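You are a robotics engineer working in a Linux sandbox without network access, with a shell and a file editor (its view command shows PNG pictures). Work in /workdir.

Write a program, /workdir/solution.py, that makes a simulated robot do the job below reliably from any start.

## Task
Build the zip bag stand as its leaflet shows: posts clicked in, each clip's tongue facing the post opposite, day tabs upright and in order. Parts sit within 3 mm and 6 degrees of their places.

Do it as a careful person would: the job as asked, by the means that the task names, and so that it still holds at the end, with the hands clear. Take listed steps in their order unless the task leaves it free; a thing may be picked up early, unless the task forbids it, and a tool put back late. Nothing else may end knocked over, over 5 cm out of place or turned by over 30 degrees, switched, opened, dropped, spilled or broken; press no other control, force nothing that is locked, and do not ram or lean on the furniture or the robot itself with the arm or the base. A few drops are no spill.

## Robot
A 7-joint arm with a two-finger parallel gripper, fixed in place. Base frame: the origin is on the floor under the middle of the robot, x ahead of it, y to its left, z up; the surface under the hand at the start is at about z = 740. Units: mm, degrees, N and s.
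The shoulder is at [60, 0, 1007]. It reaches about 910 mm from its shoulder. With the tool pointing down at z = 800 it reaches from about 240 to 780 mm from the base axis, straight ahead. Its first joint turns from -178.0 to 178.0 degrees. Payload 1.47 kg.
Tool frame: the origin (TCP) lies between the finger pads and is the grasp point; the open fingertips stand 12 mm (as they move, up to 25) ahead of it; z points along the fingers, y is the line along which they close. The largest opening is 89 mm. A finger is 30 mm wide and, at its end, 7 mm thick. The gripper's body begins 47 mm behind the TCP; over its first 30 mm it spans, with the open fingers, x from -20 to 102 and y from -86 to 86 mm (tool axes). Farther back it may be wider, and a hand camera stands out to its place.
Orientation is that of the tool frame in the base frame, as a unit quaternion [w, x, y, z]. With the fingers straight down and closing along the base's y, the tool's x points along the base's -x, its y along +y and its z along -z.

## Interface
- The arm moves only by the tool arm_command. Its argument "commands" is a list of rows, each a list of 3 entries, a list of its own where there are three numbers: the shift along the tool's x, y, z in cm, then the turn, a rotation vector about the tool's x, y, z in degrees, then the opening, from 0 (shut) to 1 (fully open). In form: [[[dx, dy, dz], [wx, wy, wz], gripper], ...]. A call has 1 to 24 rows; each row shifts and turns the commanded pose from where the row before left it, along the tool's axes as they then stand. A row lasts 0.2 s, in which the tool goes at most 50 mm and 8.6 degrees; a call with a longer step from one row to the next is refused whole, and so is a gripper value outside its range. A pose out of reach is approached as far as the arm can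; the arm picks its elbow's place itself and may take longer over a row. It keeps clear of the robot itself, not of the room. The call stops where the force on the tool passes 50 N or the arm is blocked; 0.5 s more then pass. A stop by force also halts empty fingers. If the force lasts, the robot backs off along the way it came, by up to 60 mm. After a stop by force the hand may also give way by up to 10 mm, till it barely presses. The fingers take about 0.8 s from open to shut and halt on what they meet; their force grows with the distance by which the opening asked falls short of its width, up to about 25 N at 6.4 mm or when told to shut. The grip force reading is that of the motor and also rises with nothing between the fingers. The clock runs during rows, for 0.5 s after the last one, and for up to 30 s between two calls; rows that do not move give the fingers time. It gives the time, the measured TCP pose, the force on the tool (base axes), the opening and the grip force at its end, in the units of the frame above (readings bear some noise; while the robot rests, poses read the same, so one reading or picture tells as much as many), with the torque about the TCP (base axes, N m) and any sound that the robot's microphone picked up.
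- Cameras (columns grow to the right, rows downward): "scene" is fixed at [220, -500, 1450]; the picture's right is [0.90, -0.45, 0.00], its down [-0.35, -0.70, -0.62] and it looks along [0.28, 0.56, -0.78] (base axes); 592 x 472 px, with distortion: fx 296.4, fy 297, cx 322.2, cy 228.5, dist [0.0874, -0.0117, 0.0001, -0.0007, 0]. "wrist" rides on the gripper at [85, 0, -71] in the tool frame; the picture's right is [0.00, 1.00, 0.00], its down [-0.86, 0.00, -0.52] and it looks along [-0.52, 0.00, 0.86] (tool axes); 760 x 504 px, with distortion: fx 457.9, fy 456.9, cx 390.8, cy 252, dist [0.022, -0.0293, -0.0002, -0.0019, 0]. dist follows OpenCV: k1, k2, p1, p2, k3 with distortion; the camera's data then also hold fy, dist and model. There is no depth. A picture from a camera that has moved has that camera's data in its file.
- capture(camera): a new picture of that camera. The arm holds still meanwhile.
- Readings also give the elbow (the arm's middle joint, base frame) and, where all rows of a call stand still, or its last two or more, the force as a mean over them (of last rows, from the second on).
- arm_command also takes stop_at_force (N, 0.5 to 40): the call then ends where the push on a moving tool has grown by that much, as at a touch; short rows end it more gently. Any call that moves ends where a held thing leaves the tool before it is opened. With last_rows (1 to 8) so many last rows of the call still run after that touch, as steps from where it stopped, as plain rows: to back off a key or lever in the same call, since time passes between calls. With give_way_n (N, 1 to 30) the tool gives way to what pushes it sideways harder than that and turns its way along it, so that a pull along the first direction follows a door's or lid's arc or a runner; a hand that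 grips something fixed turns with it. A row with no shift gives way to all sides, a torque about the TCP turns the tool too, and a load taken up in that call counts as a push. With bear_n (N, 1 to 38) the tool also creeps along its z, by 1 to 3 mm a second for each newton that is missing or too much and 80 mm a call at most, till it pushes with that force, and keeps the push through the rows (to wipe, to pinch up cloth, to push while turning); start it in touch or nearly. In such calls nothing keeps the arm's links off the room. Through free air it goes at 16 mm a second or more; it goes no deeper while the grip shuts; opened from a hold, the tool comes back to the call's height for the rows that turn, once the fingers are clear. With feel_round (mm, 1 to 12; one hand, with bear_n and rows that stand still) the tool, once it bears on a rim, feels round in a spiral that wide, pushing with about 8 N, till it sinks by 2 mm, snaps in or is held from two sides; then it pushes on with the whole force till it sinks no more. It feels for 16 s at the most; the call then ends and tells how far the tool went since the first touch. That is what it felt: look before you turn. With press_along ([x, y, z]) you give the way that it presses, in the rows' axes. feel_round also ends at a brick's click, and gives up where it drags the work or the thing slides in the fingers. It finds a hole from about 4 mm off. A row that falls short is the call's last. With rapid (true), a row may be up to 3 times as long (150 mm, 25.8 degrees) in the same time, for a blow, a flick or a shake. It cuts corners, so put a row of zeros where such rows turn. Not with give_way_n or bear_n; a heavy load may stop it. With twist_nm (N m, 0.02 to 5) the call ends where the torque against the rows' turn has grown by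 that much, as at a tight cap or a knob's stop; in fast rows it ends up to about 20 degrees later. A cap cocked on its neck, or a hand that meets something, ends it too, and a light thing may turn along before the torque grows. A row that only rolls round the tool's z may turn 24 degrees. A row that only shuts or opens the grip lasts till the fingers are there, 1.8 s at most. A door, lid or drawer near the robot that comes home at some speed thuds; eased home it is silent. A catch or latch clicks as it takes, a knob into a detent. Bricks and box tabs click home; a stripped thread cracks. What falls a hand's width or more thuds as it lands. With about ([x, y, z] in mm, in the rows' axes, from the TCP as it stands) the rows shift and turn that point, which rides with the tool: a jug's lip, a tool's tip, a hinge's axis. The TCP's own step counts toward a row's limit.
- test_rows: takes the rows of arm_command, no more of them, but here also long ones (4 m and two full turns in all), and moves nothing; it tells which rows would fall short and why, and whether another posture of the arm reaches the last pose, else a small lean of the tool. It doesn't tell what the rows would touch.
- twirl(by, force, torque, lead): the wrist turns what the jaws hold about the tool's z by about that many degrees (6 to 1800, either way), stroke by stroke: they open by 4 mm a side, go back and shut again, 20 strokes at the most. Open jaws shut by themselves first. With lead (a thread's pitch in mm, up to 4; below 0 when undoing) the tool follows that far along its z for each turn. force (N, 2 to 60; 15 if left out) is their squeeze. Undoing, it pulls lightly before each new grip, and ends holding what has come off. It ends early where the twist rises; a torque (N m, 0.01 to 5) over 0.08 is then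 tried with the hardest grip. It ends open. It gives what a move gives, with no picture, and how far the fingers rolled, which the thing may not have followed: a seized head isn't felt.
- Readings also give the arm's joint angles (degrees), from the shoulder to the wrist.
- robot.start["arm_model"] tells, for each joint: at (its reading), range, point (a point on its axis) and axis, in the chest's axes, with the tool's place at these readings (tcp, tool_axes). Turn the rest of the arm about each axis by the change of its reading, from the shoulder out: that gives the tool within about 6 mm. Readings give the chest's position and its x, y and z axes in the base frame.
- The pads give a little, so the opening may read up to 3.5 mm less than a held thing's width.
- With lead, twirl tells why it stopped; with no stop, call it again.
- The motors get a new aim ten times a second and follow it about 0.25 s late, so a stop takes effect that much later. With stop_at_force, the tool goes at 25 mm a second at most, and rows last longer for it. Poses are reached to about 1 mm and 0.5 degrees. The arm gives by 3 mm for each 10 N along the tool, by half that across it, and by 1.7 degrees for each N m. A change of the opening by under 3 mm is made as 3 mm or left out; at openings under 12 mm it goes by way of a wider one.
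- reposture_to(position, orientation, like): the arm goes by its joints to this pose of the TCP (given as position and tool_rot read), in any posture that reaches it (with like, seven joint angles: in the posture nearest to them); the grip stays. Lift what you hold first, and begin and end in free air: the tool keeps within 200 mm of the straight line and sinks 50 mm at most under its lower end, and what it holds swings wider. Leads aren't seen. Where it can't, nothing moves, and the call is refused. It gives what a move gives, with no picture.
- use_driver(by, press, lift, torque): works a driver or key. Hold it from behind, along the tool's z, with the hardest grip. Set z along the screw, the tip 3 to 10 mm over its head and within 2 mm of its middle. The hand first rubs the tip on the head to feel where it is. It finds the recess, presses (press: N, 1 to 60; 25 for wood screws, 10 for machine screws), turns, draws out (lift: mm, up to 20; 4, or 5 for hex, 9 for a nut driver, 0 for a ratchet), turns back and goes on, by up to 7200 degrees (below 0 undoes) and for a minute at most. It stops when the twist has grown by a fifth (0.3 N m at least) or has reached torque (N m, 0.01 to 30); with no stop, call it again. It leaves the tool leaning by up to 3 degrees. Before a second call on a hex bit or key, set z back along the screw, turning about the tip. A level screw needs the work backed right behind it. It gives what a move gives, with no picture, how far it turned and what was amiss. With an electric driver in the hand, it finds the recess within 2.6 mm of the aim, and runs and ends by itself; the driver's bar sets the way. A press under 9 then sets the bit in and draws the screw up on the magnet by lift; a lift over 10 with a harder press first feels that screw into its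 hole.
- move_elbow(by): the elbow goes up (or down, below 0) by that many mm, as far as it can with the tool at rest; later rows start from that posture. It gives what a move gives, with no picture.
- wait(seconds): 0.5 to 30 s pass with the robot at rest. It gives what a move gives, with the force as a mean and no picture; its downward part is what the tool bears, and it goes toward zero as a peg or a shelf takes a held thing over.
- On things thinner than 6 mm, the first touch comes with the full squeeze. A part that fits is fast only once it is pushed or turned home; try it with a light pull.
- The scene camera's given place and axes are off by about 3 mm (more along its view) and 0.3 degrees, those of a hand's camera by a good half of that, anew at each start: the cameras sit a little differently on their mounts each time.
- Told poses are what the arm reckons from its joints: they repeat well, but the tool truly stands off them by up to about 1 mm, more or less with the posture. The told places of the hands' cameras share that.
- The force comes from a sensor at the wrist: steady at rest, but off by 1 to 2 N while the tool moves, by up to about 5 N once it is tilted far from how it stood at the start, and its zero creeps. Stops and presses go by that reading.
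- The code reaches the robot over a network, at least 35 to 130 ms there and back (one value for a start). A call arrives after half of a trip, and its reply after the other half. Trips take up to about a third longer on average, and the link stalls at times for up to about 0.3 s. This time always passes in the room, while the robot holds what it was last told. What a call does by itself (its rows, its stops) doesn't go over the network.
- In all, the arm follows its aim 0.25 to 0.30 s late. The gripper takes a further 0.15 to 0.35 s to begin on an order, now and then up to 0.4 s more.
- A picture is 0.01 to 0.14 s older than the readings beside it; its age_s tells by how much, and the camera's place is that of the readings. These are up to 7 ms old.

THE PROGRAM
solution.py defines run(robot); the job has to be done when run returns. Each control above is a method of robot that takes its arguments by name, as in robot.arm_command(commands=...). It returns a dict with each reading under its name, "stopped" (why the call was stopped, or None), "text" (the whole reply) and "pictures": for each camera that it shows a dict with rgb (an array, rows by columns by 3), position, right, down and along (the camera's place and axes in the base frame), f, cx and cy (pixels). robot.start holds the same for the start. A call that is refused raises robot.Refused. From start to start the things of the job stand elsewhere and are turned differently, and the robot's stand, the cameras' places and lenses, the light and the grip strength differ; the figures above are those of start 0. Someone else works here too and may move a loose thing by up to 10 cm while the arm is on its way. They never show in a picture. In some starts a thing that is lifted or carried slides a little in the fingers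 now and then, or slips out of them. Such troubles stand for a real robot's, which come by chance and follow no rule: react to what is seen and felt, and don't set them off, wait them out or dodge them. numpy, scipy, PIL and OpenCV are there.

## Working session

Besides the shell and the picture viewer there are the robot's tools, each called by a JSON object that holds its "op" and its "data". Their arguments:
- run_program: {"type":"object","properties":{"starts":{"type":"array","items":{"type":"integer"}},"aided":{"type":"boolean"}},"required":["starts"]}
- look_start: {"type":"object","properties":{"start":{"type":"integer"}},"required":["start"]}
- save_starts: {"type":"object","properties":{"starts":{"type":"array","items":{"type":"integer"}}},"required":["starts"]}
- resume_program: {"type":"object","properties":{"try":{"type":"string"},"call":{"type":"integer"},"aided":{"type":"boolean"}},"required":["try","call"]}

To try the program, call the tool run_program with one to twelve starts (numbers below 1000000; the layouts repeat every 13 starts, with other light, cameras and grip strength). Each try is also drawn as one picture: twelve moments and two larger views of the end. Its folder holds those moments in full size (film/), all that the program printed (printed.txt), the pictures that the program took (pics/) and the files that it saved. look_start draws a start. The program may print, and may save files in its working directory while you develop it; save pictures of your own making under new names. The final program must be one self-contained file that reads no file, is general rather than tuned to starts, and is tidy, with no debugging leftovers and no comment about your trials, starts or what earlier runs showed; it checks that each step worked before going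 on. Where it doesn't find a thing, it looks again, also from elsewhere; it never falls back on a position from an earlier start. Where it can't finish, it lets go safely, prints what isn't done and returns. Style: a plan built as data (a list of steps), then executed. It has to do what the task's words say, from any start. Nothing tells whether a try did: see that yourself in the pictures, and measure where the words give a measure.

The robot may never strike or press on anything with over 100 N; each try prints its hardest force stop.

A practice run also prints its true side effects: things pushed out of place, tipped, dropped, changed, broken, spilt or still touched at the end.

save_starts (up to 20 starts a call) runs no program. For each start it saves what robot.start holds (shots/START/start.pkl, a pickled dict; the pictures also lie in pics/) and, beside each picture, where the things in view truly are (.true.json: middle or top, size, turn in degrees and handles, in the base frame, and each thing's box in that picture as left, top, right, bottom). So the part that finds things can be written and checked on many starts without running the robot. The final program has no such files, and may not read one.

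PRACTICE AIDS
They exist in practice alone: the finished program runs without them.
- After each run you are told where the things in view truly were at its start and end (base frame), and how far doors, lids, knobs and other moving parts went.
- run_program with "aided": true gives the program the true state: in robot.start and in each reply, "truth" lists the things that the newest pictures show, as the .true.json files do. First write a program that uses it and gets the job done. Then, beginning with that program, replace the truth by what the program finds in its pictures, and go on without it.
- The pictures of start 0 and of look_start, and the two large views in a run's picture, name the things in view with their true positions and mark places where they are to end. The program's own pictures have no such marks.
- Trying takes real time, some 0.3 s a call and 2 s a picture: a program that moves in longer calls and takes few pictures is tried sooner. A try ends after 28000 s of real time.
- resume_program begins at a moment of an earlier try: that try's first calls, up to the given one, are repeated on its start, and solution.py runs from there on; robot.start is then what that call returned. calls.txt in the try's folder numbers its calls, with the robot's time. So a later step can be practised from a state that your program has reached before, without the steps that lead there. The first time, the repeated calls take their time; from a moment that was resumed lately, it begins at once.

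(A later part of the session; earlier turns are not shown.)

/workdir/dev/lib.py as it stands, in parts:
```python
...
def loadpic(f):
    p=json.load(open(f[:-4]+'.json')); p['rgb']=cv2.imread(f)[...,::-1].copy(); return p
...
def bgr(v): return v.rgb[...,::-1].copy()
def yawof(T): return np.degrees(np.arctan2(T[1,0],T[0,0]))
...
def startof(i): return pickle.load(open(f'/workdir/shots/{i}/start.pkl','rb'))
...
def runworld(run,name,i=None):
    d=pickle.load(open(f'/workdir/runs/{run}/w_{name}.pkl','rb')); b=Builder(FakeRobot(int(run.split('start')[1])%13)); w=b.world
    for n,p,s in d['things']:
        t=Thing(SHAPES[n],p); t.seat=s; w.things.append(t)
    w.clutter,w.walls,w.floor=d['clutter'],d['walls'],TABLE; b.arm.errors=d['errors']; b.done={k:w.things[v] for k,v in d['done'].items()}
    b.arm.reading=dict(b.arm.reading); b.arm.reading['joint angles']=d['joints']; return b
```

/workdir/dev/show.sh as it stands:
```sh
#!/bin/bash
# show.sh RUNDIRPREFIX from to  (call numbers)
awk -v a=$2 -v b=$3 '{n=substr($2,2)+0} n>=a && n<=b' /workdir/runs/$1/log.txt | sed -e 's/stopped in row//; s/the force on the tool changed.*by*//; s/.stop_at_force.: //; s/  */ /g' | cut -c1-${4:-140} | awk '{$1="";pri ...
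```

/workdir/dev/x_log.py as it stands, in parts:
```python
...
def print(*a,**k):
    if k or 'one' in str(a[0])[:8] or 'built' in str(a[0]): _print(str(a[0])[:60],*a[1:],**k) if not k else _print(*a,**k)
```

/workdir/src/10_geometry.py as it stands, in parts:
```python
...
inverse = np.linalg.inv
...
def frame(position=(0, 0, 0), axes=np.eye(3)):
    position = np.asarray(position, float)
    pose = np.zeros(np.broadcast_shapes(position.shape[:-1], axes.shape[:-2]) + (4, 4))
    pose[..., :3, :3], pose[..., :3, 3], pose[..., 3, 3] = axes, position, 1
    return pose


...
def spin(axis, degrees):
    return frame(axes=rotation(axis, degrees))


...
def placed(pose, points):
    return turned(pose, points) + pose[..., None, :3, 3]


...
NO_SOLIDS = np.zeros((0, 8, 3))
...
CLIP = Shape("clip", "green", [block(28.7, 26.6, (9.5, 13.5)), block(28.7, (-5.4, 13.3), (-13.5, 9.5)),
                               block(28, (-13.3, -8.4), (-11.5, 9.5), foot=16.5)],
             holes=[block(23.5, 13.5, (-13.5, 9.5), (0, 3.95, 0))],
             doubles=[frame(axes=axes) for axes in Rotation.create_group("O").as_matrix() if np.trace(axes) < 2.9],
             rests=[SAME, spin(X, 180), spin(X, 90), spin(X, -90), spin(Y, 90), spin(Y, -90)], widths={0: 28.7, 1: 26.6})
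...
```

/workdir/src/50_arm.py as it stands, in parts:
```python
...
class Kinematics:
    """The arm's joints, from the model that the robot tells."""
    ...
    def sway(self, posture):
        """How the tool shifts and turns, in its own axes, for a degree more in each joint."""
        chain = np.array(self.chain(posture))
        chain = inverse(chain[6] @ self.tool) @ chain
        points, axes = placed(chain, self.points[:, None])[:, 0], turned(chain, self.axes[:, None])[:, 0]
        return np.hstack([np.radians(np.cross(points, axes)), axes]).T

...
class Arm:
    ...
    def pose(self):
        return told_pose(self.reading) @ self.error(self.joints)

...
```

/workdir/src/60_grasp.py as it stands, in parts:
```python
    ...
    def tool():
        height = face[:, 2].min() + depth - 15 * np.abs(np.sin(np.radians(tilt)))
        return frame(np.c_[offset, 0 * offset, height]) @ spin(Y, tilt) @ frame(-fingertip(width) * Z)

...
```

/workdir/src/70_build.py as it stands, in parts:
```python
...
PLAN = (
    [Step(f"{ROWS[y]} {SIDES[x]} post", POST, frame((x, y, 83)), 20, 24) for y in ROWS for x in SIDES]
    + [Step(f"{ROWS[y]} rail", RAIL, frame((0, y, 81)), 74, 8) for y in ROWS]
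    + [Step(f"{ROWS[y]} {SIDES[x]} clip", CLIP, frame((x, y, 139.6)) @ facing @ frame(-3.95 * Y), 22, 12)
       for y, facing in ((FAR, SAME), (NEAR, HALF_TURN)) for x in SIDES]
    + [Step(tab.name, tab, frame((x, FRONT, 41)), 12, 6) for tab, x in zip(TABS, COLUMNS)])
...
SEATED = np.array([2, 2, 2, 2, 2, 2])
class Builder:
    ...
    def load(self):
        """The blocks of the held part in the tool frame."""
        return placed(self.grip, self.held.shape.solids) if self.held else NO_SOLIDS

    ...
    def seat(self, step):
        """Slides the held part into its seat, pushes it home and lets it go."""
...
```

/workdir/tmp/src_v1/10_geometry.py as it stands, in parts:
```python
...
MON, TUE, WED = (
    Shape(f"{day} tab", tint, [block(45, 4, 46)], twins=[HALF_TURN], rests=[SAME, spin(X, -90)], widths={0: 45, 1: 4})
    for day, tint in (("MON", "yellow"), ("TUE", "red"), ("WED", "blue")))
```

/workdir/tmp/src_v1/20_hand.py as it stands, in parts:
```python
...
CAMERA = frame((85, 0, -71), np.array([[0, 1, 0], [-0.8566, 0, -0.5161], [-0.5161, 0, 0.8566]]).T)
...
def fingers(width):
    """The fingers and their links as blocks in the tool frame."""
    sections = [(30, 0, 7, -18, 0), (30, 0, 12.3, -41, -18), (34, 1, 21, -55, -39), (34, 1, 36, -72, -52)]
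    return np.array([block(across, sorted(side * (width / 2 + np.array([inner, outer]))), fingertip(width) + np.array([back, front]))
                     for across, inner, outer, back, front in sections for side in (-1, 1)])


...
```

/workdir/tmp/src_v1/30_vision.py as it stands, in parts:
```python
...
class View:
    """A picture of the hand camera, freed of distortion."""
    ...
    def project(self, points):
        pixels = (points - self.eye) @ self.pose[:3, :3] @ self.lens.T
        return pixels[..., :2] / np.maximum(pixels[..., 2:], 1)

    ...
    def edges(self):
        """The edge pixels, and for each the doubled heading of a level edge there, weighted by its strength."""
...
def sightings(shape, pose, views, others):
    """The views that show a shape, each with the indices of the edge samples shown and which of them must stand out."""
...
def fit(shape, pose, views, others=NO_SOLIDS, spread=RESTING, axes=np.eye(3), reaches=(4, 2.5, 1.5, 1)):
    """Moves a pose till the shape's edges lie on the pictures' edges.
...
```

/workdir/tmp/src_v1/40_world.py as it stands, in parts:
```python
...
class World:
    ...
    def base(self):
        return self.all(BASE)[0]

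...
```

View /workdir/tmp/a.png

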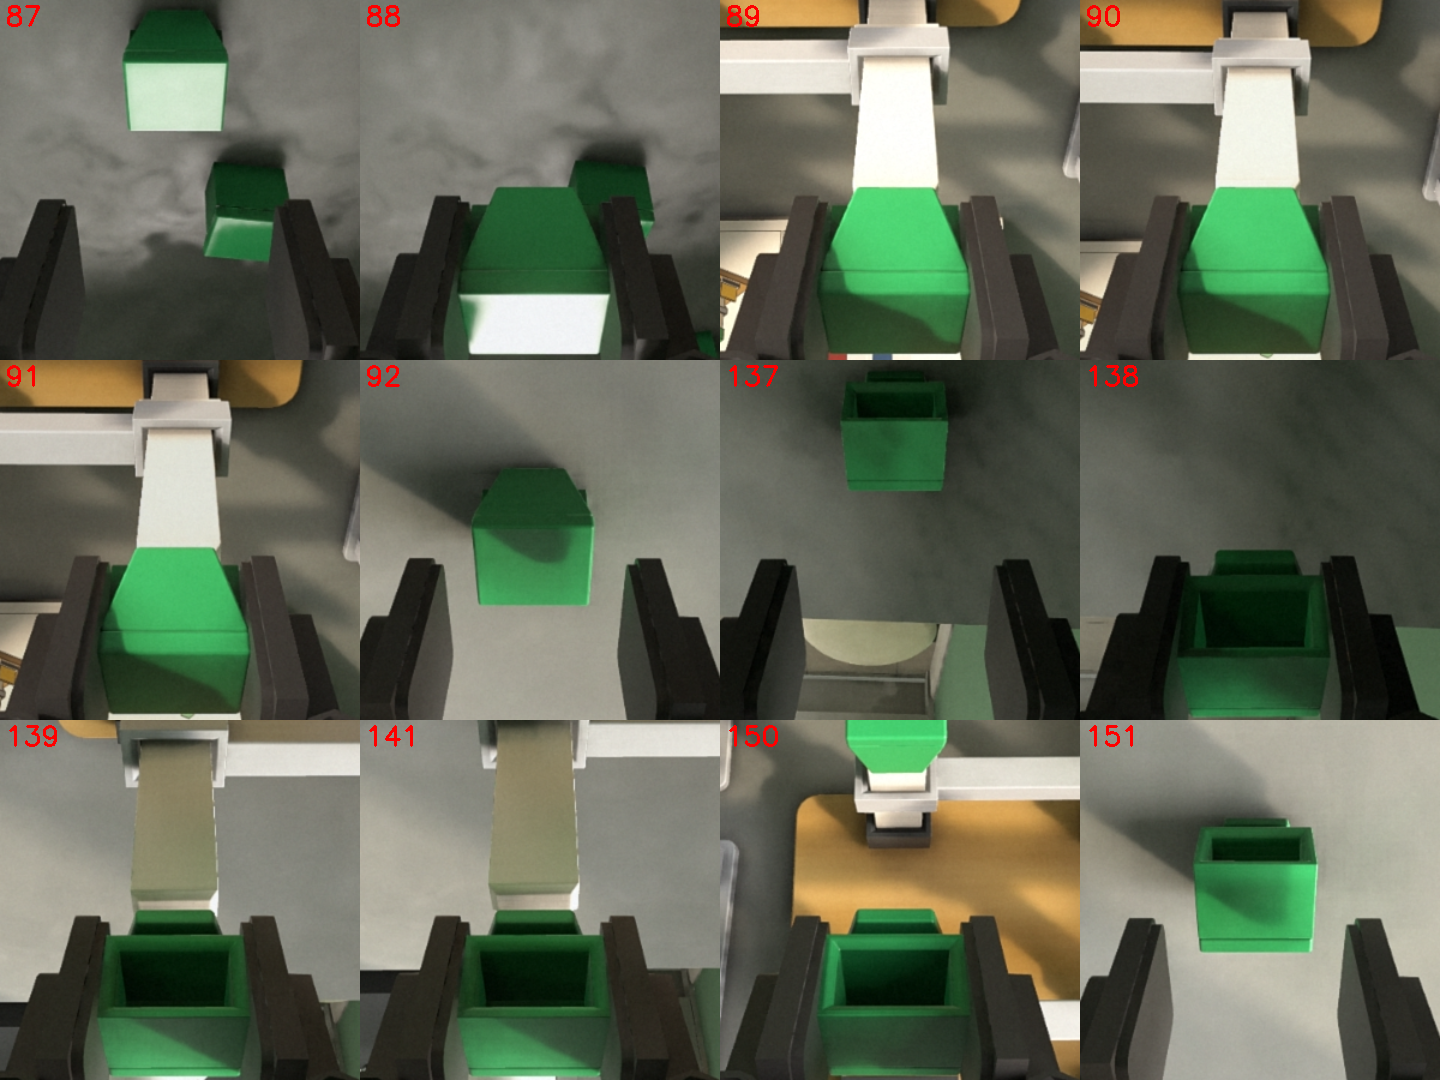

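```bash
cd /workdir; python3 - <<'EOF'
import json
C=[json.loads(l) for l in open('runs/013_start9/caps.jsonl')]
for c in C:
    if c['pic'] in (87,88,89,90,91,137,138): 
        print(c['pic'],c['width'])
        for t in c['truth']:
            if 'clip' in t['name'] and (t['centre'][2]>760 or c['pic'] in (137,)): print('   ',t)
EOF
ls runs/013_start9/pics | sed -n 170,182p; cat runs/013_start9/pics/$(ls runs/013_start9/pics | grep wrist.json | sed -n 88p); grep -h "measure_grip ->" runs/012*/log.txt runs/013_start{1,2,7}/log.txt | wc -l
```

```text
87 43.2
88 29.2
    {'name': 'green bag clip', 'centre': [417.0, -244.0, 823.0], 'size': [29.0, 27.0, 27.0], 'yaw': 165.0, 'tilt': 0, 'foot_top_z': [810.0, 837.0]}
89 29.2
    {'name': 'green bag clip', 'centre': [651.0, -35.0, 912.0], 'size': [29.0, 27.0, 27.0], 'yaw': -91.0, 'tilt': 5, 'foot_top_z': [897.0, 927.0]}
90 29.2
    {'name': 'green bag clip', 'centre': [651.0, -35.0, 915.0], 'size': [29.0, 27.0, 27.0], 'yaw': -91.0, 'tilt': 9, 'foot_top_z': [899.0, 930.0]}
91 28.9
    {'name': 'green bag clip', 'centre': [651.0, -36.0, 914.0], 'size': [29.0, 27.0, 27.0], 'yaw': -91.0, 'tilt': 9, 'foot_top_z': [899.0, 930.0]}
137 42.8
    {'name': 'green bag clip', 'centre': [651.0, -150.0, 880.0], 'size': [29.0, 27.0, 27.0], 'yaw': -90.0, 'tilt': 0, 'foot_top_z': [866.0, 893.0]}
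    {'name': 'green bag clip', 'centre': [652.0, -35.0, 880.0], 'size': [29.0, 27.0, 27.0], 'yaw': -90.0, 'tilt': 2, 'foot_top_z': [866.0, 894.0]}
    {'name': 'green bag clip', 'centre': [650.0, -265.0, 880.0], 'size': [29.0, 27.0, 27.0], 'yaw': -90.0, 'tilt': 3, 'foot_top_z': [865.0, 894.0]}
    {'name': 'green bag clip', 'centre': [692.0, -473.0, 753.0], 'size': [29.0, 27.0, 27.0], 'yaw': 113.0, 'tilt': 0, 'foot_top_z': [740.0, 767.0]}
    {'name': 'green bag clip', 'centre': [774.0, -389.0, 753.0], 'size': [29.0, 27.0, 27.0], 'yaw': 164.0, 'tilt': 0, 'foot_top_z': [740.0, 767.0]}
    {'name': 'green bag clip', 'centre': [343.0, -379.0, 753.0], 'size': [29.0, 27.0, 27.0], 'yaw': -86.0, 'tilt': 90, 'foot_top_z': [740.0, 767.0]}
138 28.9
    {'name': 'green bag clip', 'centre': [651.0, -150.0, 880.0], 'size': [29.0, 27.0, 27.0], 'yaw': -90.0, 'tilt': 0, 'foot_top_z': [866.0, 893.0]}
    {'name': 'green bag clip', 'centre': [652.0, -35.0, 880.0], 'size': [29.0, 27.0, 27.0], 'yaw': -90.0, 'tilt': 2, 'foot_top_z': [866.0, 894.0]}
    {'name': 'green bag clip', 'centre': [650.0, -265.0, 880.0], 'size': [29.0, 27.0, 27.0], 'yaw': -90.0, 'tilt': 3, 'foot_top_z': [865.0, 894.0]}
    {'name': 'green bag clip', 'centre': [343.0, -378.0, 824.0], 'size': [29.0, 27.0, 27.0], 'yaw': -86.0, 'tilt': 90, 'foot_top_z': [810.0, 837.0]}
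343_wrist.png
349_wrist.json
349_wrist.png
353_wrist.json
353_wrist.png
362_wrist.json
362_wrist.png
367_wrist.json
367_wrist.png
374_wrist.json
374_wrist.png
378_wrist.json
378_wrist.png
{"position": [442.7, -143.8, 885.6], "right": [0.9695, -0.2452, -0.0016], "down": [-0.1701, -0.6773, 0.7158], "along": [-0.1766, -0.6936, -0.6983], "f": 457.9, "cx": 390.8, "cy": 252.0, "fy": 456.9, "dist": [0.022, -0.0293, -0.0002, -0.0019, 0], "model": "radial", "age_s": 0.057}136
```

```bash
cd /workdir; cat > dev/t27.py <<'EOF'
from lib import *
import re
# in-hand truth: centre in tool frame per picture
np.set_printoptions(precision=1)
for run in sorted(glob.glob('/workdir/runs/01[23]_*')):
    F=sorted(glob.glob(run+'/pics/*_wrist.png'),key=lambda f:int(os.path.basename(f).split('_')[0]))
    C={c['pic']:c for c in map(json.loads,open(run+'/caps.jsonl'))}
    seq=[]; cur=None
    for l in open(run+'/log.txt'):
        if re.search(r' pick *$',l): cur=[]; seq.append(cur)
        m=re.search(r'measure_grip -> pic (\d+) sup (\S+) d\[(.*)\] r\[(.*)\]',l)
        if m: cur.append((int(m.group(1)),np.array(m.group(3).split(','),float),float(m.group(4).split(',')[1])))
    print(run[-10:])
    for s in seq:
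        rows=[]
        for n,d,r in s:
            p=json.load(open(F[n][:-4]+'.json')); T=frame(p['position'],np.array([p['right'],p['down'],p['along']]).T)@inverse(CAMERA)
            t=min(C[n]['truth'],key=lambda t:np.linalg.norm(T[:3,3]-t['centre'])); c=placed(inverse(T),np.array([t['centre']]))[0]
            rows.append((n,t['name'],c,t['tilt'],d,r,np.degrees(np.arccos(-T[2,2]))))
        if rows and (max(np.abs(r[2]-rows[0][2]).max() for r in rows)>1.9 or max(abs(r[5]) for r in rows)>3):
            print('  ',rows[0][1][:10],' | '.join('%d %s tilt %d (tool %.0f) est d(%.1f,%.1f) r%.0f'%(r[0],r[2],r[3],r[6],r[4][0],r[4][2],r[5]) for r in rows[:4]))
EOF
python3 dev/t27.py
```

```text
012_start0
   white post 60 [ 80.6 -17.6 155.6] tilt 93 (tool 32) est d(1.3,-0.4) r1 | 61 [ 66.1 114.   63.5] tilt 0 (tool 61) est d(-0.4,0.3) r0
   green bag  101 [ 0.9  0.  16.8] tilt 0 (tool 15) est d(-0.7,2.5) r-5 | 102 [ 0.7 -0.1 17.1] tilt 4 (tool 11) est d(1.8,-2.4) r5 | 103 [ 0.3  0.4 17.2] tilt 1 (tool 16) est d(0.1,-0.1) r0
013_start1
   white post 44 [-7.3  1.2 40.5] tilt 0 (tool 1) est d(1.1,-1.4) r-1 | 45 [-7.5 -1.1 41.4] tilt 1 (tool 1) est d(-0.9,3.3) r0
   white post 59 [ 8.3 -0.3 29.8] tilt 92 (tool 32) est d(-0.2,-0.4) r-0 | 60 [10.3  1.2 31.8] tilt 0 (tool 60) est d(2.4,2.0) r-0
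   white post 70 [-38.8   2.    6.5] tilt 87 (tool 35) est d(-1.7,-26.0) r-25
   white post 76 [ 3.1 -0.9 34.4] tilt 92 (tool 47) est d(-1.5,-0.2) r-1 | 77 [ 5.5  0.8 38.2] tilt 0 (tool 45) est d(2.9,4.0) r0 | 78 [ 5.9  0.9 37.7] tilt 0 (tool 45) est d(0.1,-0.2) r-0
   green bag  116 [-1.7  0.7 18.1] tilt 0 (tool 15) est d(-1.2,0.9) r-0 | 117 [-2.4 -1.3 18. ] tilt 0 (tool 15) est d(0.5,-0.5) r1
   green bag  130 [-6.8  1.2 13. ] tilt 0 (tool 0) est d(-0.5,0.4) r-2 | 131 [-6.2 -0.9 13.4] tilt 1 (tool 2) est d(-0.1,0.3) r1
   blue day t 142 [-4.1  0.7 21.2] tilt 0 (tool 30) est d(1.2,-0.9) r-9 | 143 [-4.6  1.3 21.1] tilt 9 (tool 21) est d(-0.8,0.6) r5 | 144 [-4.1  0.8 21.1] tilt 4 (tool 26) est d(-0.5,0.4) r1
013_start2
   blue day t 43 [-91.6 -46.7 155.7] tilt 0 (tool 1) est d(0.8,-0.3) r-1 | 44 [-53.  130.  121.7] tilt 0 (tool 1) est d(-0.6,0.2) r0
   white post 55 [ 3.2  1.3 27.5] tilt 91 (tool 33) est d(-4.2,-2.8) r-2 | 56 [ 3.5 -0.6 27.5] tilt 1 (tool 58) est d(0.8,-1.6) r-2
   white post 62 [-5.1  1.  26.4] tilt 92 (tool 47) est d(-1.4,-1.1) r-2 | 63 [-4.4 -1.1 27.9] tilt 1 (tool 44) est d(0.2,-0.1) r-0
   green bag  78 [-2.9  0.4 10.9] tilt 0 (tool 1) est d(1.1,-1.3) r1 | 79 [-4.8 -0.9 11.7] tilt 2 (tool 1) est d(0.3,-0.2) r0
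   green bag  86 [-0.7  0.8 16.6] tilt 0 (tool 15) est d(-0.6,0.2) r0 | 87 [-1.5 -1.2 17.1] tilt 1 (tool 15) est d(-0.1,0.2) r0
013_start4
   white post 44 [-115.3   94.3   11. ] tilt 92 (tool 47) est d(-0.2,-1.0) r-1 | 45 [  4.3  56.4 163.4] tilt 92 (tool 44) est d(-1.1,1.2) r2
   white post 48 [-4.1 -0.4 28.8] tilt 92 (tool 62) est d(0.5,0.6) r0 | 49 [-5.   0.  28.8] tilt 0 (tool 30) est d(-0.8,1.2) r2 | 50 [-7.8  0.4 31.8] tilt 27 (tool 32) est d(-7.8,-17.3) r-24 | 60 [-13.6  -0.3  39.7] tilt 39 (tool 7) est d(13.6,0.3) r-46
   white post 85 [23.  -0.5 40.3] tilt 92 (tool 33) est d(-1.0,0.4) r0 | 86 [21.7  0.1 40.2] tilt 1 (tool 61) est d(-0.3,0.2) r-0 | 96 [20.7  0.3 40.6] tilt 1 (tool 60) est d(-0.6,0.1) r-0 | 106 [20.3  0.  41.1] tilt 1 (tool 60) est d(-0.8,0.8) r-1
013_start7
   white post 44 [-6.   1.3 40.3] tilt 0 (tool 1) est d(-2.3,-2.8) r3 | 45 [-7.4  1.2 40.6] tilt 3 (tool 3) est d(1.9,3.7) r-3 | 46 [-7.   1.5 40.2] tilt 1 (tool 1) est d(0.4,-0.4) r-1
   white post 49 [ 0.2  0.6 33. ] tilt 92 (tool 48) est d(-2.1,0.2) r-0 | 50 [ 2.1 -2.3 33.1] tilt 0 (tool 45) est d(0.3,-0.3) r1
   white post 53 [ 9.2  1.8 30.4] tilt 92 (tool 32) est d(0.5,0.3) r-1 | 54 [ 6.7 -1.9 30.6] tilt 1 (tool 59) est d(0.0,0.5) r2
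   white post 57 [ 7.8  1.3 29.9] tilt 92 (tool 32) est d(-0.3,-0.3) r-1 | 58 [ 7.7 -0.8 29.8] tilt 1 (tool 59) est d(0.4,-1.2) r-1
   white post 61 [ 8.4  0.7 32.6] tilt 92 (tool 33) est d(-1.1,2.5) r-0 | 62 [ 6.3 -1.1 32.9] tilt 0 (tool 60) est d(-0.1,-0.0) r-0
   white post 68 [-78.1 196.2 -59.4] tilt 0 (tool 47) est d(-1.1,-1.1) r-1 | 69 [ 16.  111.6  48.4] tilt 0 (tool 44) est d(-0.2,0.3) r0
   green bag  80 [ 0.4  0.8 16.9] tilt 0 (tool 15) est d(1.0,0.1) r-1 | 81 [ 1.3 -1.4 17.3] tilt 0 (tool 15) est d(-0.0,0.3) r-1
   green bag  84 [-6.9 -1.2 13.4] tilt 0 (tool nan) est d(-0.2,0.3) r1 | 85 [-6.8  1.3 12. ] tilt 1 (tool 1) est d(-0.1,0.2) r-1
   green bag  102 [-2.7  0.6 17.5] tilt 0 (tool 15) est d(0.7,1.3) r1 | 103 [-0.8 -1.3 17.9] tilt 1 (tool 16) est d(-0.2,0.2) r-1
013_start8
   white post 60 [ 7.  -0.7 29.4] tilt 86 (tool 29) est d(-1.7,0.7) r-4 | 61 [ 7.  -0.3 28.8] tilt 0 (tool 57) est d(0.3,-0.5) r0
013_start9
   white post 44 [20.4  0.6 53.5] tilt 92 (tool 48) est d(0.3,-0.1) r-1 | 45 [21.8 -1.7 53. ] tilt 1 (tool 43) est d(-0.8,2.6) r1
   white post 53 [ 1.8  0.7 34.4] tilt 92 (tool 48) est d(0.2,1.4) r-1 | 54 [ 3.9 -2.4 33.9] tilt 0 (tool 44) est d(-0.3,0.5) r-0
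   white post 68 [ 1.   1.  31.6] tilt 93 (tool 48) est d(-2.1,-1.3) r1 | 69 [ 3.9 -2.7 31.2] tilt 1 (tool 46) est d(-0.3,0.4) r0
   white post 76 [60.4 30.8 61.6] tilt 0 (tool 30) est d(-0.4,1.6) r-3 | 77 [ 30.8 113.7  52.1] tilt 0 (tool 57) est d(-0.1,-0.1) r0
   green bag  88 [ 0.7  0.  16.7] tilt 0 (tool 15) est d(-0.8,1.8) r-5 | 89 [-0.6 -0.5 16.5] tilt 5 (tool 10) est d(-0.8,1.1) r-4 | 90 [-0.6  0.  15.8] tilt 9 (tool 6) est d(0.1,-0.1) r-0 | 91 [-1.  -0.7 16.6] tilt 9 (tool 6) est d(-0.1,0.1) r-0
   green bag  108 [ 0.2  0.3 17.5] tilt 0 (tool 16) est d(-1.2,1.1) r-1 | 109 [-1.3 -2.6 16.6] tilt 2 (tool 14) est d(0.8,-0.8) r2
   green bag  112 [ 0.2  0.6 15.7] tilt 0 (tool 15) est d(-1.3,0.4) r-1 | 113 [-1.5 -2.2 16.1] tilt 1 (tool 14) est d(0.7,-0.7) r2
   green bag  126 [-1.8  0.9 16.8] tilt 0 (tool 16) est d(-0.8,0.1) r1 | 127 [-1.1 -2.1 16. ] tilt 1 (tool 16) est d(0.5,-0.1) r0
   green bag  138 [-0.7  0.3 16.3] tilt 90 (tool 15) est d(-0.8,1.5) r4 | 139 [ 0.1  0.8 16.3] tilt 86 (tool 19) est d(-0.1,-0.9) r-4 | 140 [ 0.2  0.9 16.8] tilt 89 (tool 16) est d(2.2,-1.6) r8 | 141 [ 0.1  0.5 16.3] tilt 82 (tool 23) est d(-0.7,0.2) r-7
   green bag  159 [-0.5 -0.7 18.5] tilt 0 (tool 30) est d(-0.0,7.1) r26 | 160 [ 1.7  0.4 18.8] tilt 26 (tool 56) est d(-2.0,-6.2) r-25 | 161 [ 1.2  0.4 19.1] tilt 0 (tool 31) est d(0.2,-0.0) r-1/workdir/dev/t27.py:19: RuntimeWarning: invalid value encountered in arccos
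  rows.append((n,t['name'],c,t['tilt'],d,r,np.degrees(np.arccos(-T[2,2]))))
```

```bash
cd /workdir; cat >> dev/lib.py <<'EOF'
def runpics(run):
    F=sorted(glob.glob(f'/workdir/runs/{run}/pics/*_wrist.png'),key=lambda f:int(os.path.basename(f).split('_')[0]))
    C={c['pic']:c for c in map(json.loads,open(f'/workdir/runs/{run}/caps.jsonl'))}
    err=pickle.load(open(f'/workdir/runs/{run}/w_end.pkl','rb'))['errors']; K=Kinematics(startof(int(run.split('start')[1])%13))
    def get(n):
        v=View(loadpic(F[n]),fingers(C[n]['width']),K.sway(np.array(C[n]['joints'])),err); v.truth=C[n]['truth']; v.raw=loadpic(F[n])['rgb']; return v
    return get
def overlay(v,shape,pose,half=110,z=4,others=NO_SOLIDS):
    c=np.int32(v.project(pose[:3,3])); im=cv2.copyMakeBorder(bgr(v),half,half,half,half,cv2.BORDER_CONSTANT)[c[1]:c[1]+2*half,c[0]:c[0]+2*half]
    im=cv2.resize(im,None,fx=z,fy=z,interpolation=cv2.INTER_CUBIC)
    for _,shown,outline in sightings(shape,pose,[v],others):
        for u,k in zip(v.project(placed(pose,shape.edges[shown])),outline): cv2.circle(im,tuple(np.int32(((u-c+half)+0.5)*z)),2,(0,0,255) if k else (255,0,255),-1)
    return im
EOF
cat > dev/t28.py <<'EOF'
from lib import *
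g=runpics('013_start9'); ims=[]
for n,R in ((88,spin(Z,165)),(89,None),(138,None),(151,None),(109,None),(127,None)):
    v=g(n); t=min(v.truth,key=lambda t:np.linalg.norm(v.tool[:3,3]-t['centre'])+1e3*('clip' not in t['name']))
    if n==88: grip=inverse(v.tool)@frame(t['centre'])@R
    if n==89: pose=v.tool@grip
    elif t['tilt']>80: pose=frame(t['centre'])@spin(Z,t['yaw'])@spin(X,90)
    else: pose=frame(t['centre'])@spin(Z,t['yaw'])
    m=fit(CLIP,pose,[v],spread=np.array([5,5,5,.3,.3,1]),reaches=(3,2,1.2,.8,.6)); print(n,t['tilt'],m.support,m.pose[:3,3]-pose[:3,3])
    ims.append(overlay(v,CLIP,m.pose,80,3))
cv2.imwrite('/workdir/tmp/a.png',np.vstack([np.hstack(ims[:3]),np.hstack(ims[3:])]))
EOF
python3 dev/t28.py
```

```text
88 0 0.8044268572643437 [0.64 0.87 0.92]
89 5 0.8779364962198323 [-0.57  0.7   0.65]
138 90 0.7934299479502778 [ 0.55  0.31 -0.1 ]
151 90 0.8194554390113254 [-1.12  0.79  0.37]
109 2 0.8818943352786311 [-0.14  1.97 -0.5 ]
127 1 0.8790166912051501 [-0.3   1.66  0.54]
```

View /workdir/tmp/a.png

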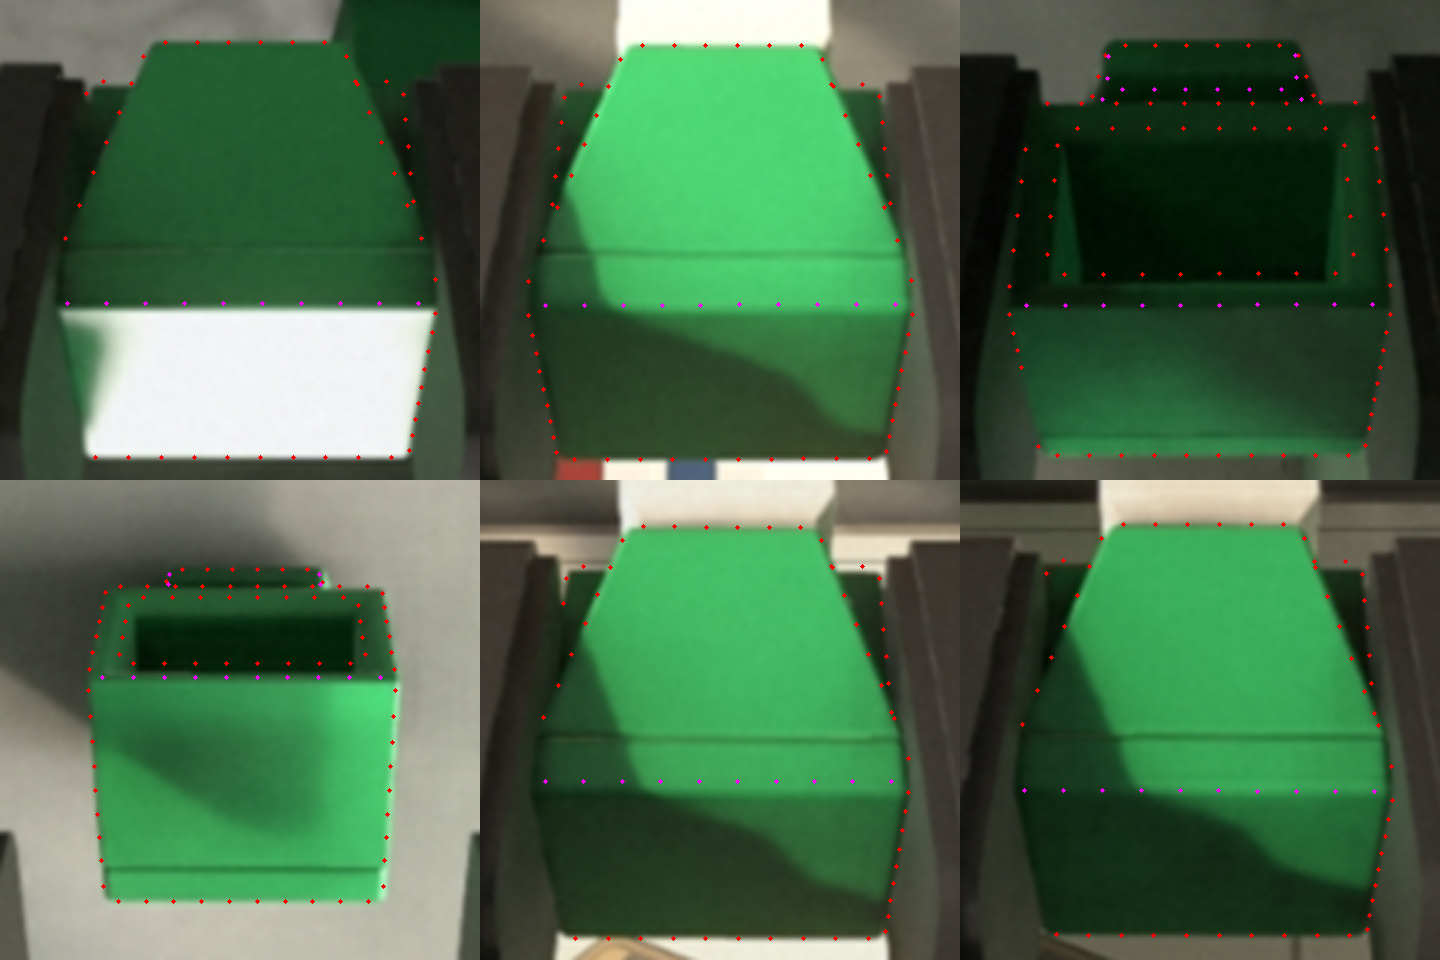

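```bash
cd /workdir; dev/show.sh 013_start7 488 520 150 | grep -v "glide -> short .*{\(4\|8\|12\|10\)}$"; cat > dev/t28.py <<'EOF'
from lib import *
g=runpics('013_start7'); ims=[]
b=runworld('013_start7','MON_tab'); seat=b.world.base.pose@PLAN[14].seat; print(seat[:3,3],b.world.base.place)
for n in range(106,114):
    v=g(n); t=[t for t in v.truth if 'yellow' in t['name']]; print(n,t)
    m=fit(MON,seat,[v],spread=SEATED); print(m.support,m.pose[:3,3]-seat[:3,3])
    ims.append(overlay(v,MON,seat,90,2))
cv2.imwrite('/workdir/tmp/a.png',np.vstack([np.hstack(ims[:4]),np.hstack(ims[4:])]))
EOF
python3 dev/t28.py; python3 - <<'EOF'
import json,glob,numpy as np
Q=np.array([json.loads(l)['joints'] for f in glob.glob('/workdir/runs/01[23]_*/caps.jsonl') for l in list(open(f))[42:]])
np.set_printoptions(precision=0,suppress=True)
print(len(Q)); print(np.percentile(Q,[0,1,5,25,50,75,95,99,100],axis=0))
EOF
```

```text
 c488 grip -> 0.0: 44.8 F[-1. 0.7 1.9]
 c488 lift
 c490 measure_grip -> pic 110 sup 0.92 d[0.7, -0.13, 3.1] r[-0.0, -1.8, 0.0]
 c490 seat
 c490 line_up
 c494 glide -> short [ 0.1 0.5 -0.2] F[-1.1 1. -0.7] w44.8 {5}
 c496 measure_grip -> pic 111 sup 0.92 d[-0.13, -0.06, 0.16] r[-0.0, 0.3, -0.0]
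 c496 locate_base -> sup 0.76 d[-0.23, 0.35, 0.02] r[-0.0, -0.0, 0.0]
 c498 glide -> short [-0.9 0.4 -0. ] F[-0.6 0.9 -0.9] w44.8 {5}
 c499 glide -> short [-1.1 0.8 -7.9] F[-1. 0.3 -0.1] w44.8 {6} STOP 5:
 c499 release
 c501 grip -> 54.8: 54.8 F[-0.8 0.9 -0.7]
 c504 is_seated -> MON tab False sup 0.88 d[-2.01, -0.43, -1.7] r[-0.0, -1.1, -0.1]
 c504 inspect
 c506 grip -> 0.0: 0.0 F[-0.7 0.9 -0.9]
 c517 locate_base -> sup 0.69 d[0.07, -0.29, -0.28] r[0.0, 0.0, -0.1]
 c517 is_seated -> MON tab False sup 0.52 d[-2.27, -0.01, -2.49] r[-0.6, 0.7, 0.3]
 c517 !! inspect SETBACK not in its seat: MON tab
 c517 recover
 c519 rescan [[360.0, -98.0], [690.0, 232.0]]
[525.05  66.3  781.  ] [593.19 -48.62 740.  ]
106 [{'name': 'yellow day tab', 'centre': [735.0, 195.0, 769.0], 'size': [45.0, 4.0, 46.0], 'yaw': -90.0, 'tilt': 0, 'foot_top_z': [746.0, 792.0]}]
0.0 [0. 0. 0.]
683
[[-131.  -88. -146.   26. -161.  -42. -158.]
 [-110.  -77. -104.   38. -122.  -22. -155.]
 [ -88.  -51.  -48.   54.  -53.   -3. -142.]
 [ -42.   -7.   -6.   90.  -11.   37.  -56.]
 [ -12.   14.   -0.  116.    4.   49.    1.]
 [  13.   32.    8.  136.   27.   65.   77.]
 [  69.   57.   53.  151.  112.   86.  151.]
 [ 100.   68.   93.  162.  147.   96.  156.]
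 [ 124.   76.  132.  168.  164.  105.  159.]]Traceback (most recent call last):
  File "/workdir/dev/t28.py", line 7, in <module>
    ims.append(overlay(v,MON,seat,90,2))
               ~~~~~~~^^^^^^^^^^^^^^^^^
  File "/workdir/dev/lib.py", line 88, in overlay
    im=cv2.resize(im,None,fx=z,fy=z,interpolation=cv2.INTER_CUBIC)
cv2.error: OpenCV(4.12.0) /io/opencv/modules/imgproc/src/resize.cpp:4208: error: (-215:Assertion failed) !ssize.empty() in function 'resize'
```

View /workdir/tmp/a.png

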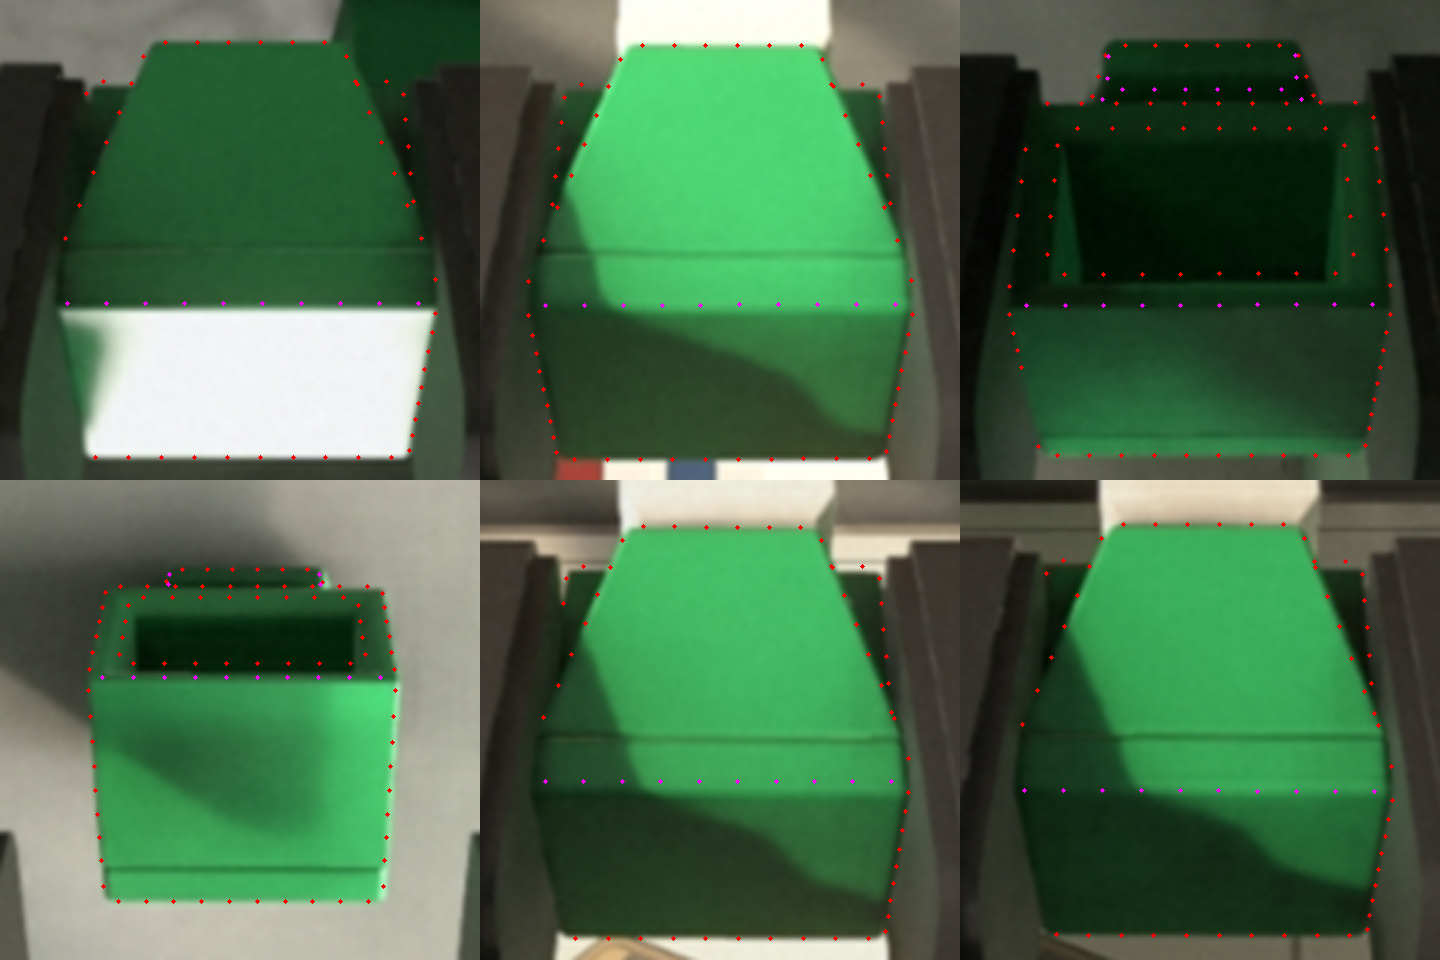

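```bash
cd /workdir; cat > dev/t28.py <<'EOF'
from lib import *
g=runpics('013_start7'); ims=[]
b=runworld('013_start7','MON_tab'); seat=b.world.base.pose@PLAN[20].seat; print(seat[:3,3],b.world.base.place,yawof(seat))
for n in range(110,118):
    v=g(n); t=[t for t in v.truth if 'yellow' in t['name']]; print(n,t)
    p=seat if n>111 else frame(t[0]['centre'])@spin(Z,t[0]['yaw'])
    m=fit(MON,p,[v],spread=SEATED); print(m.support,m.pose[:3,3]-p[:3,3])
    ims.append(overlay(v,MON,p,90 if n>112 else 180,2 if n>112 else 1))
cv2.imwrite('/workdir/tmp/a.png',np.vstack([np.hstack(ims[:4]),np.hstack(ims[4:])]))
EOF
python3 dev/t28.py
```

```text
Traceback (most recent call last):
  File "/workdir/dev/t28.py", line 3, in <module>
    b=runworld('013_start7','MON_tab'); seat=b.world.base.pose@PLAN[20].seat; print(seat[:3,3],b.world.base.place,yawof(seat))
                                                               ~~~~^^^^
IndexError: list index out of range
```

```bash
cd /workdir; sed -i 's/PLAN\[20\]/PLAN[14]/' dev/t28.py; python3 dev/t28.py
```

```text
[525.05  66.3  781.  ] [593.19 -48.62 740.  ] -89.93109868113129
110 [{'name': 'yellow day tab', 'centre': [734.0, 195.0, 839.0], 'size': [45.0, 4.0, 46.0], 'yaw': -90.0, 'tilt': 0, 'foot_top_z': [816.0, 862.0]}]
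0.9232921812904932 [ 0.5   1.65 -0.45]
111 [{'name': 'yellow day tab', 'centre': [525.0, 65.0, 803.0], 'size': [45.0, 4.0, 46.0], 'yaw': -90.0, 'tilt': 2, 'foot_top_z': [780.0, 827.0]}]
0.9232921812904932 [0.31 1.46 0.64]
112 [{'name': 'yellow day tab', 'centre': [523.0, 65.0, 781.0], 'size': [45.0, 4.0, 46.0], 'yaw': -90.0, 'tilt': 8, 'foot_top_z': [758.0, 804.0]}]
0.7904688232182627 [-2.24 -0.07 -1.49]
113 [{'name': 'yellow day tab', 'centre': [523.0, 65.0, 781.0], 'size': [45.0, 4.0, 46.0], 'yaw': -90.0, 'tilt': 8, 'foot_top_z': [758.0, 804.0]}]
0.5142551118297064 [0.59 2.85 1.26]
114 [{'name': 'yellow day tab', 'centre': [523.0, 65.0, 781.0], 'size': [45.0, 4.0, 46.0], 'yaw': -90.0, 'tilt': 8, 'foot_top_z': [758.0, 804.0]}]
0.5996679469255644 [-1.03  0.24  0.32]
115 [{'name': 'yellow day tab', 'centre': [523.0, 65.0, 781.0], 'size': [45.0, 4.0, 46.0], 'yaw': -90.0, 'tilt': 8, 'foot_top_z': [758.0, 804.0]}]
0.3666646831741477 [ 1.15 -0.15 -0.85]
116 [{'name': 'yellow day tab', 'centre': [523.0, 65.0, 781.0], 'size': [45.0, 4.0, 46.0], 'yaw': -90.0, 'tilt': 8, 'foot_top_z': [758.0, 804.0]}]
0.5877203745805301 [-0.33 -0.74  0.58]
117 [{'name': 'yellow day tab', 'centre': [523.0, 65.0, 781.0], 'size': [45.0, 4.0, 46.0], 'yaw': -90.0, 'tilt': 8, 'foot_top_z': [758.0, 804.0]}]
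0.48094359691408245 [-0.35 -1.87  0.6 ]
```

View /workdir/tmp/a.png

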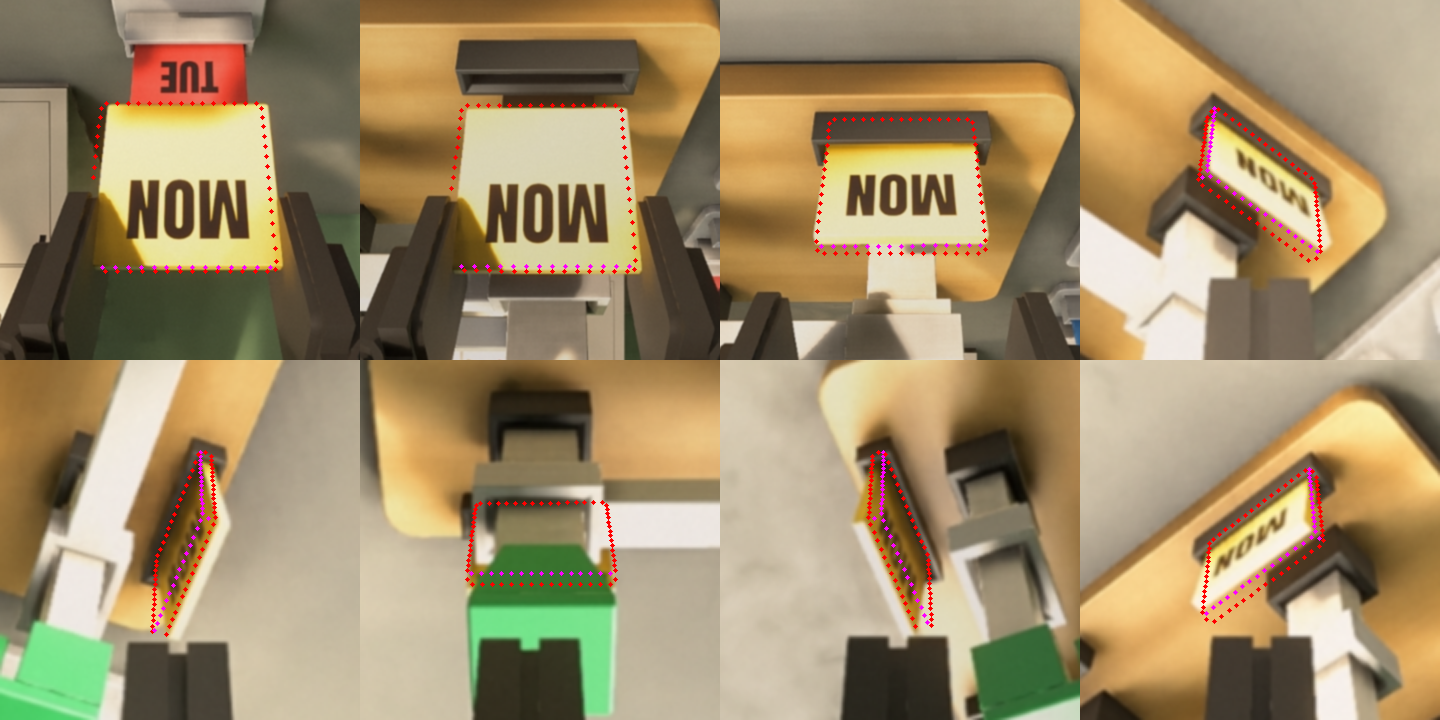

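```bash
cd /workdir; python3 - <<'EOF'
import json,glob
for r in ('012_start0','013_start1','013_start7','013_start9','013_start2'):
    C=[json.loads(l) for l in open(f'runs/{r}/caps.jsonl')]; seen={}
    for c in C[-12:]:
        for t in c['truth']:
            if t['centre'][2]>778 and 500<t['centre'][0]<670: seen[(t['name'],round(t['centre'][0]/50),round(t['centre'][1]/50))]=t
    print(r,' '.join('%s:%s/%d/%d'%(t['name'].split()[-1],'%d,%d,%d'%tuple(t['centre']),t['yaw'],t['tilt']) for k,t in sorted(seen.items())))
EOF
grep -A28 "==== TUE" runs/013_start1/log.txt | cut -c8-150 | sed 's/  */ /g'
```

```text
012_start0 tab:522,-243,781/89/8 clip:560,-244,880/89/3 clip:562,-130,880/89/3 clip:560,-35,880/90/3 clip:564,-14,880/89/3 clip:648,-246,880/-91/3 clip:650,-130,880/-91/3 clip:648,-35,880/-90/0 clip:652,-16,880/-91/3 rail:558,-128,821/-91/0 rail:653,-130,821/-91/0 tab:524,-149,781/-90/0 tab:526,-129,781/-91/0 post:556,-244,823/89/0 post:556,-35,823/90/0 post:560,-14,823/89/0 post:652,-246,823/89/0 post:654,-131,823/89/0 post:652,-35,823/90/0 post:656,-16,823/89/0 tab:526,-35,781/-90/8 tab:528,-14,781/-91/0
013_start1 tab:525,-164,781/-90/0 tab:526,-165,803/-90/4 clip:561,-164,880/90/3 clip:561,-50,880/89/0 clip:561,65,880/90/3 clip:649,-165,880/-90/3 clip:650,-50,880/-90/0 clip:650,66,880/-90/0 rail:558,-50,821/-90/0 rail:653,-49,821/-90/0 tab:525,-49,781/-91/0 post:557,-165,823/90/0 post:557,-50,823/89/0 post:557,65,823/90/0 post:653,-165,823/90/0 post:653,-50,823/90/0 post:653,65,823/90/0 tab:525,66,781/-90/0
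013_start7 clip:561,-165,880/90/2 clip:561,-50,880/90/0 clip:561,65,880/90/3 clip:649,-165,880/-90/2 clip:649,-50,880/-91/3 clip:650,65,880/-90/0 rail:557,-49,821/-90/0 rail:654,-49,821/-90/0 post:557,-50,823/91/0 post:557,65,823/90/0 post:653,-165,823/90/0 post:653,-50,823/90/0 post:653,65,823/90/0 tab:523,65,781/-90/8
013_start9 clip:560,-34,880/90/1 clip:650,-263,880/-90/3 clip:649,-149,880/-89/0 clip:649,-34,880/-89/0 rail:556,-149,821/-90/0 rail:654,-148,821/-90/0 post:557,-149,823/91/0 post:556,-34,823/91/0 post:654,-264,823/90/0 post:653,-149,823/91/0 post:652,-34,823/91/0
013_start2 clip:516,-569,824/102/1 clip:561,-250,880/90/3 clip:560,-135,880/90/0 clip:610,-580,824/-68/1 clip:649,-364,880/-91/2 clip:649,-250,880/-90/0 clip:648,-135,880/-90/3 rail:557,-249,821/-90/0 rail:653,-250,821/-90/0 post:557,-365,823/90/0 post:557,-250,823/90/0 post:556,-135,823/90/0 post:653,-364,823/89/0 post:653,-249,823/90/0
c623 do ======== TUE tab cpu 125 rss 333
c623 choose -> direct at [763. 190. 770.] cost 3.2 tilt 30/30 open 59/45
c623 pick 
c624 grip -> 59.0: 58.8 F[-0.9 -0.1 -0.3]
c628 recognise -> pic 137 TUE tab sup 0.88 d[-2.03, 0.61, -0.12] r[-0.0, -0.0, 0.6]
c630 glide -> short [ 0.7 -0.2 -0.3] F[-0.7 -0.1 0. ] w58.8 {'stop_at_force': 4} 
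c631 glide -> short [ 0.6 -0.1 0.5] F[-0.7 0.2 0. ] w58.8 {'stop_at_force': 4} 
c632 grip -> 0.0: 44.7 F[-1. 0. -0.1]
c632 lift 
c633 glide -> short [ 0.9 -0. 1.2] F[-0.9 0.2 -0.2] w44.7 {'stop_at_force': 10} 
c634 measure_grip -> pic 138 sup 0.80 d[-3.38, 0.26, 2.57] r[-0.1, -1.2, 0.1]
c634 seat 
c634 line_up 
c635 refused reposture_to [-29. -33. 26. 154. 32. 29. 153.] it found no way there; nothing moved
c636 refused reposture_to [-46. -39. 42. 153. 49. 37. 141.] it found no way there; nothing moved
c640 glide -> short [-0.2 -0. -0. ] F[-0.7 0. 0. ] w44.7 {'stop_at_force': 5} 
c641 glide -> short [-1.1 0.2 -0.4] F[-0.8 0.1 -0.3] w44.7 {'stop_at_force': 4} 
c642 measure_grip -> pic 139 sup 0.84 d[0.66, -0.01, -0.95] r[0.0, 0.0, 0.0]
c642 locate_base -> sup 0.80 d[-1.0, 0.21, 0.02] r[-0.0, -0.0, -0.1]
c643 glide -> short [-0.3 -0.2 0.9] F[-0.8 -0.2 -0.3] w44.7 {'stop_at_force': 4} 
c644 glide -> short [-0.9 0.2 0.4] F[ 0.3 0.3 -0.2] w44.7 {'stop_at_force': 5} 
c645 glide -> short [-1.1 -1.1 -7.6] F[-0.7 -0.2 0.7] w44.7 {'stop_at_force': 6} STOP stopped in row 5: the force on the tool changed by
c645 release 
c647 grip -> 54.7: 54.9 F[-0.7 0.1 0.1]
c648 glide -> short [-0.3 -0.6 0.5] F[-0.8 0.2 -0.2] w54.9 {'stop_at_force': 8} 
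c650 glide -> short [-1.1 0.1 -1. ] F[-0.5 0.1 -0.1] w54.9 {'stop_at_force': 8} 
c650 is_seated -> TUE tab True sup 0.88 d[0.28, 0.3, -0.59] r[0.1, 0.4, -0.3]
c650 do ======== WED tab cpu 128 rss 333
c650 choose -> direct at [687. 192. 770.] cost 2.5 tilt 30/30 open 59/45
```

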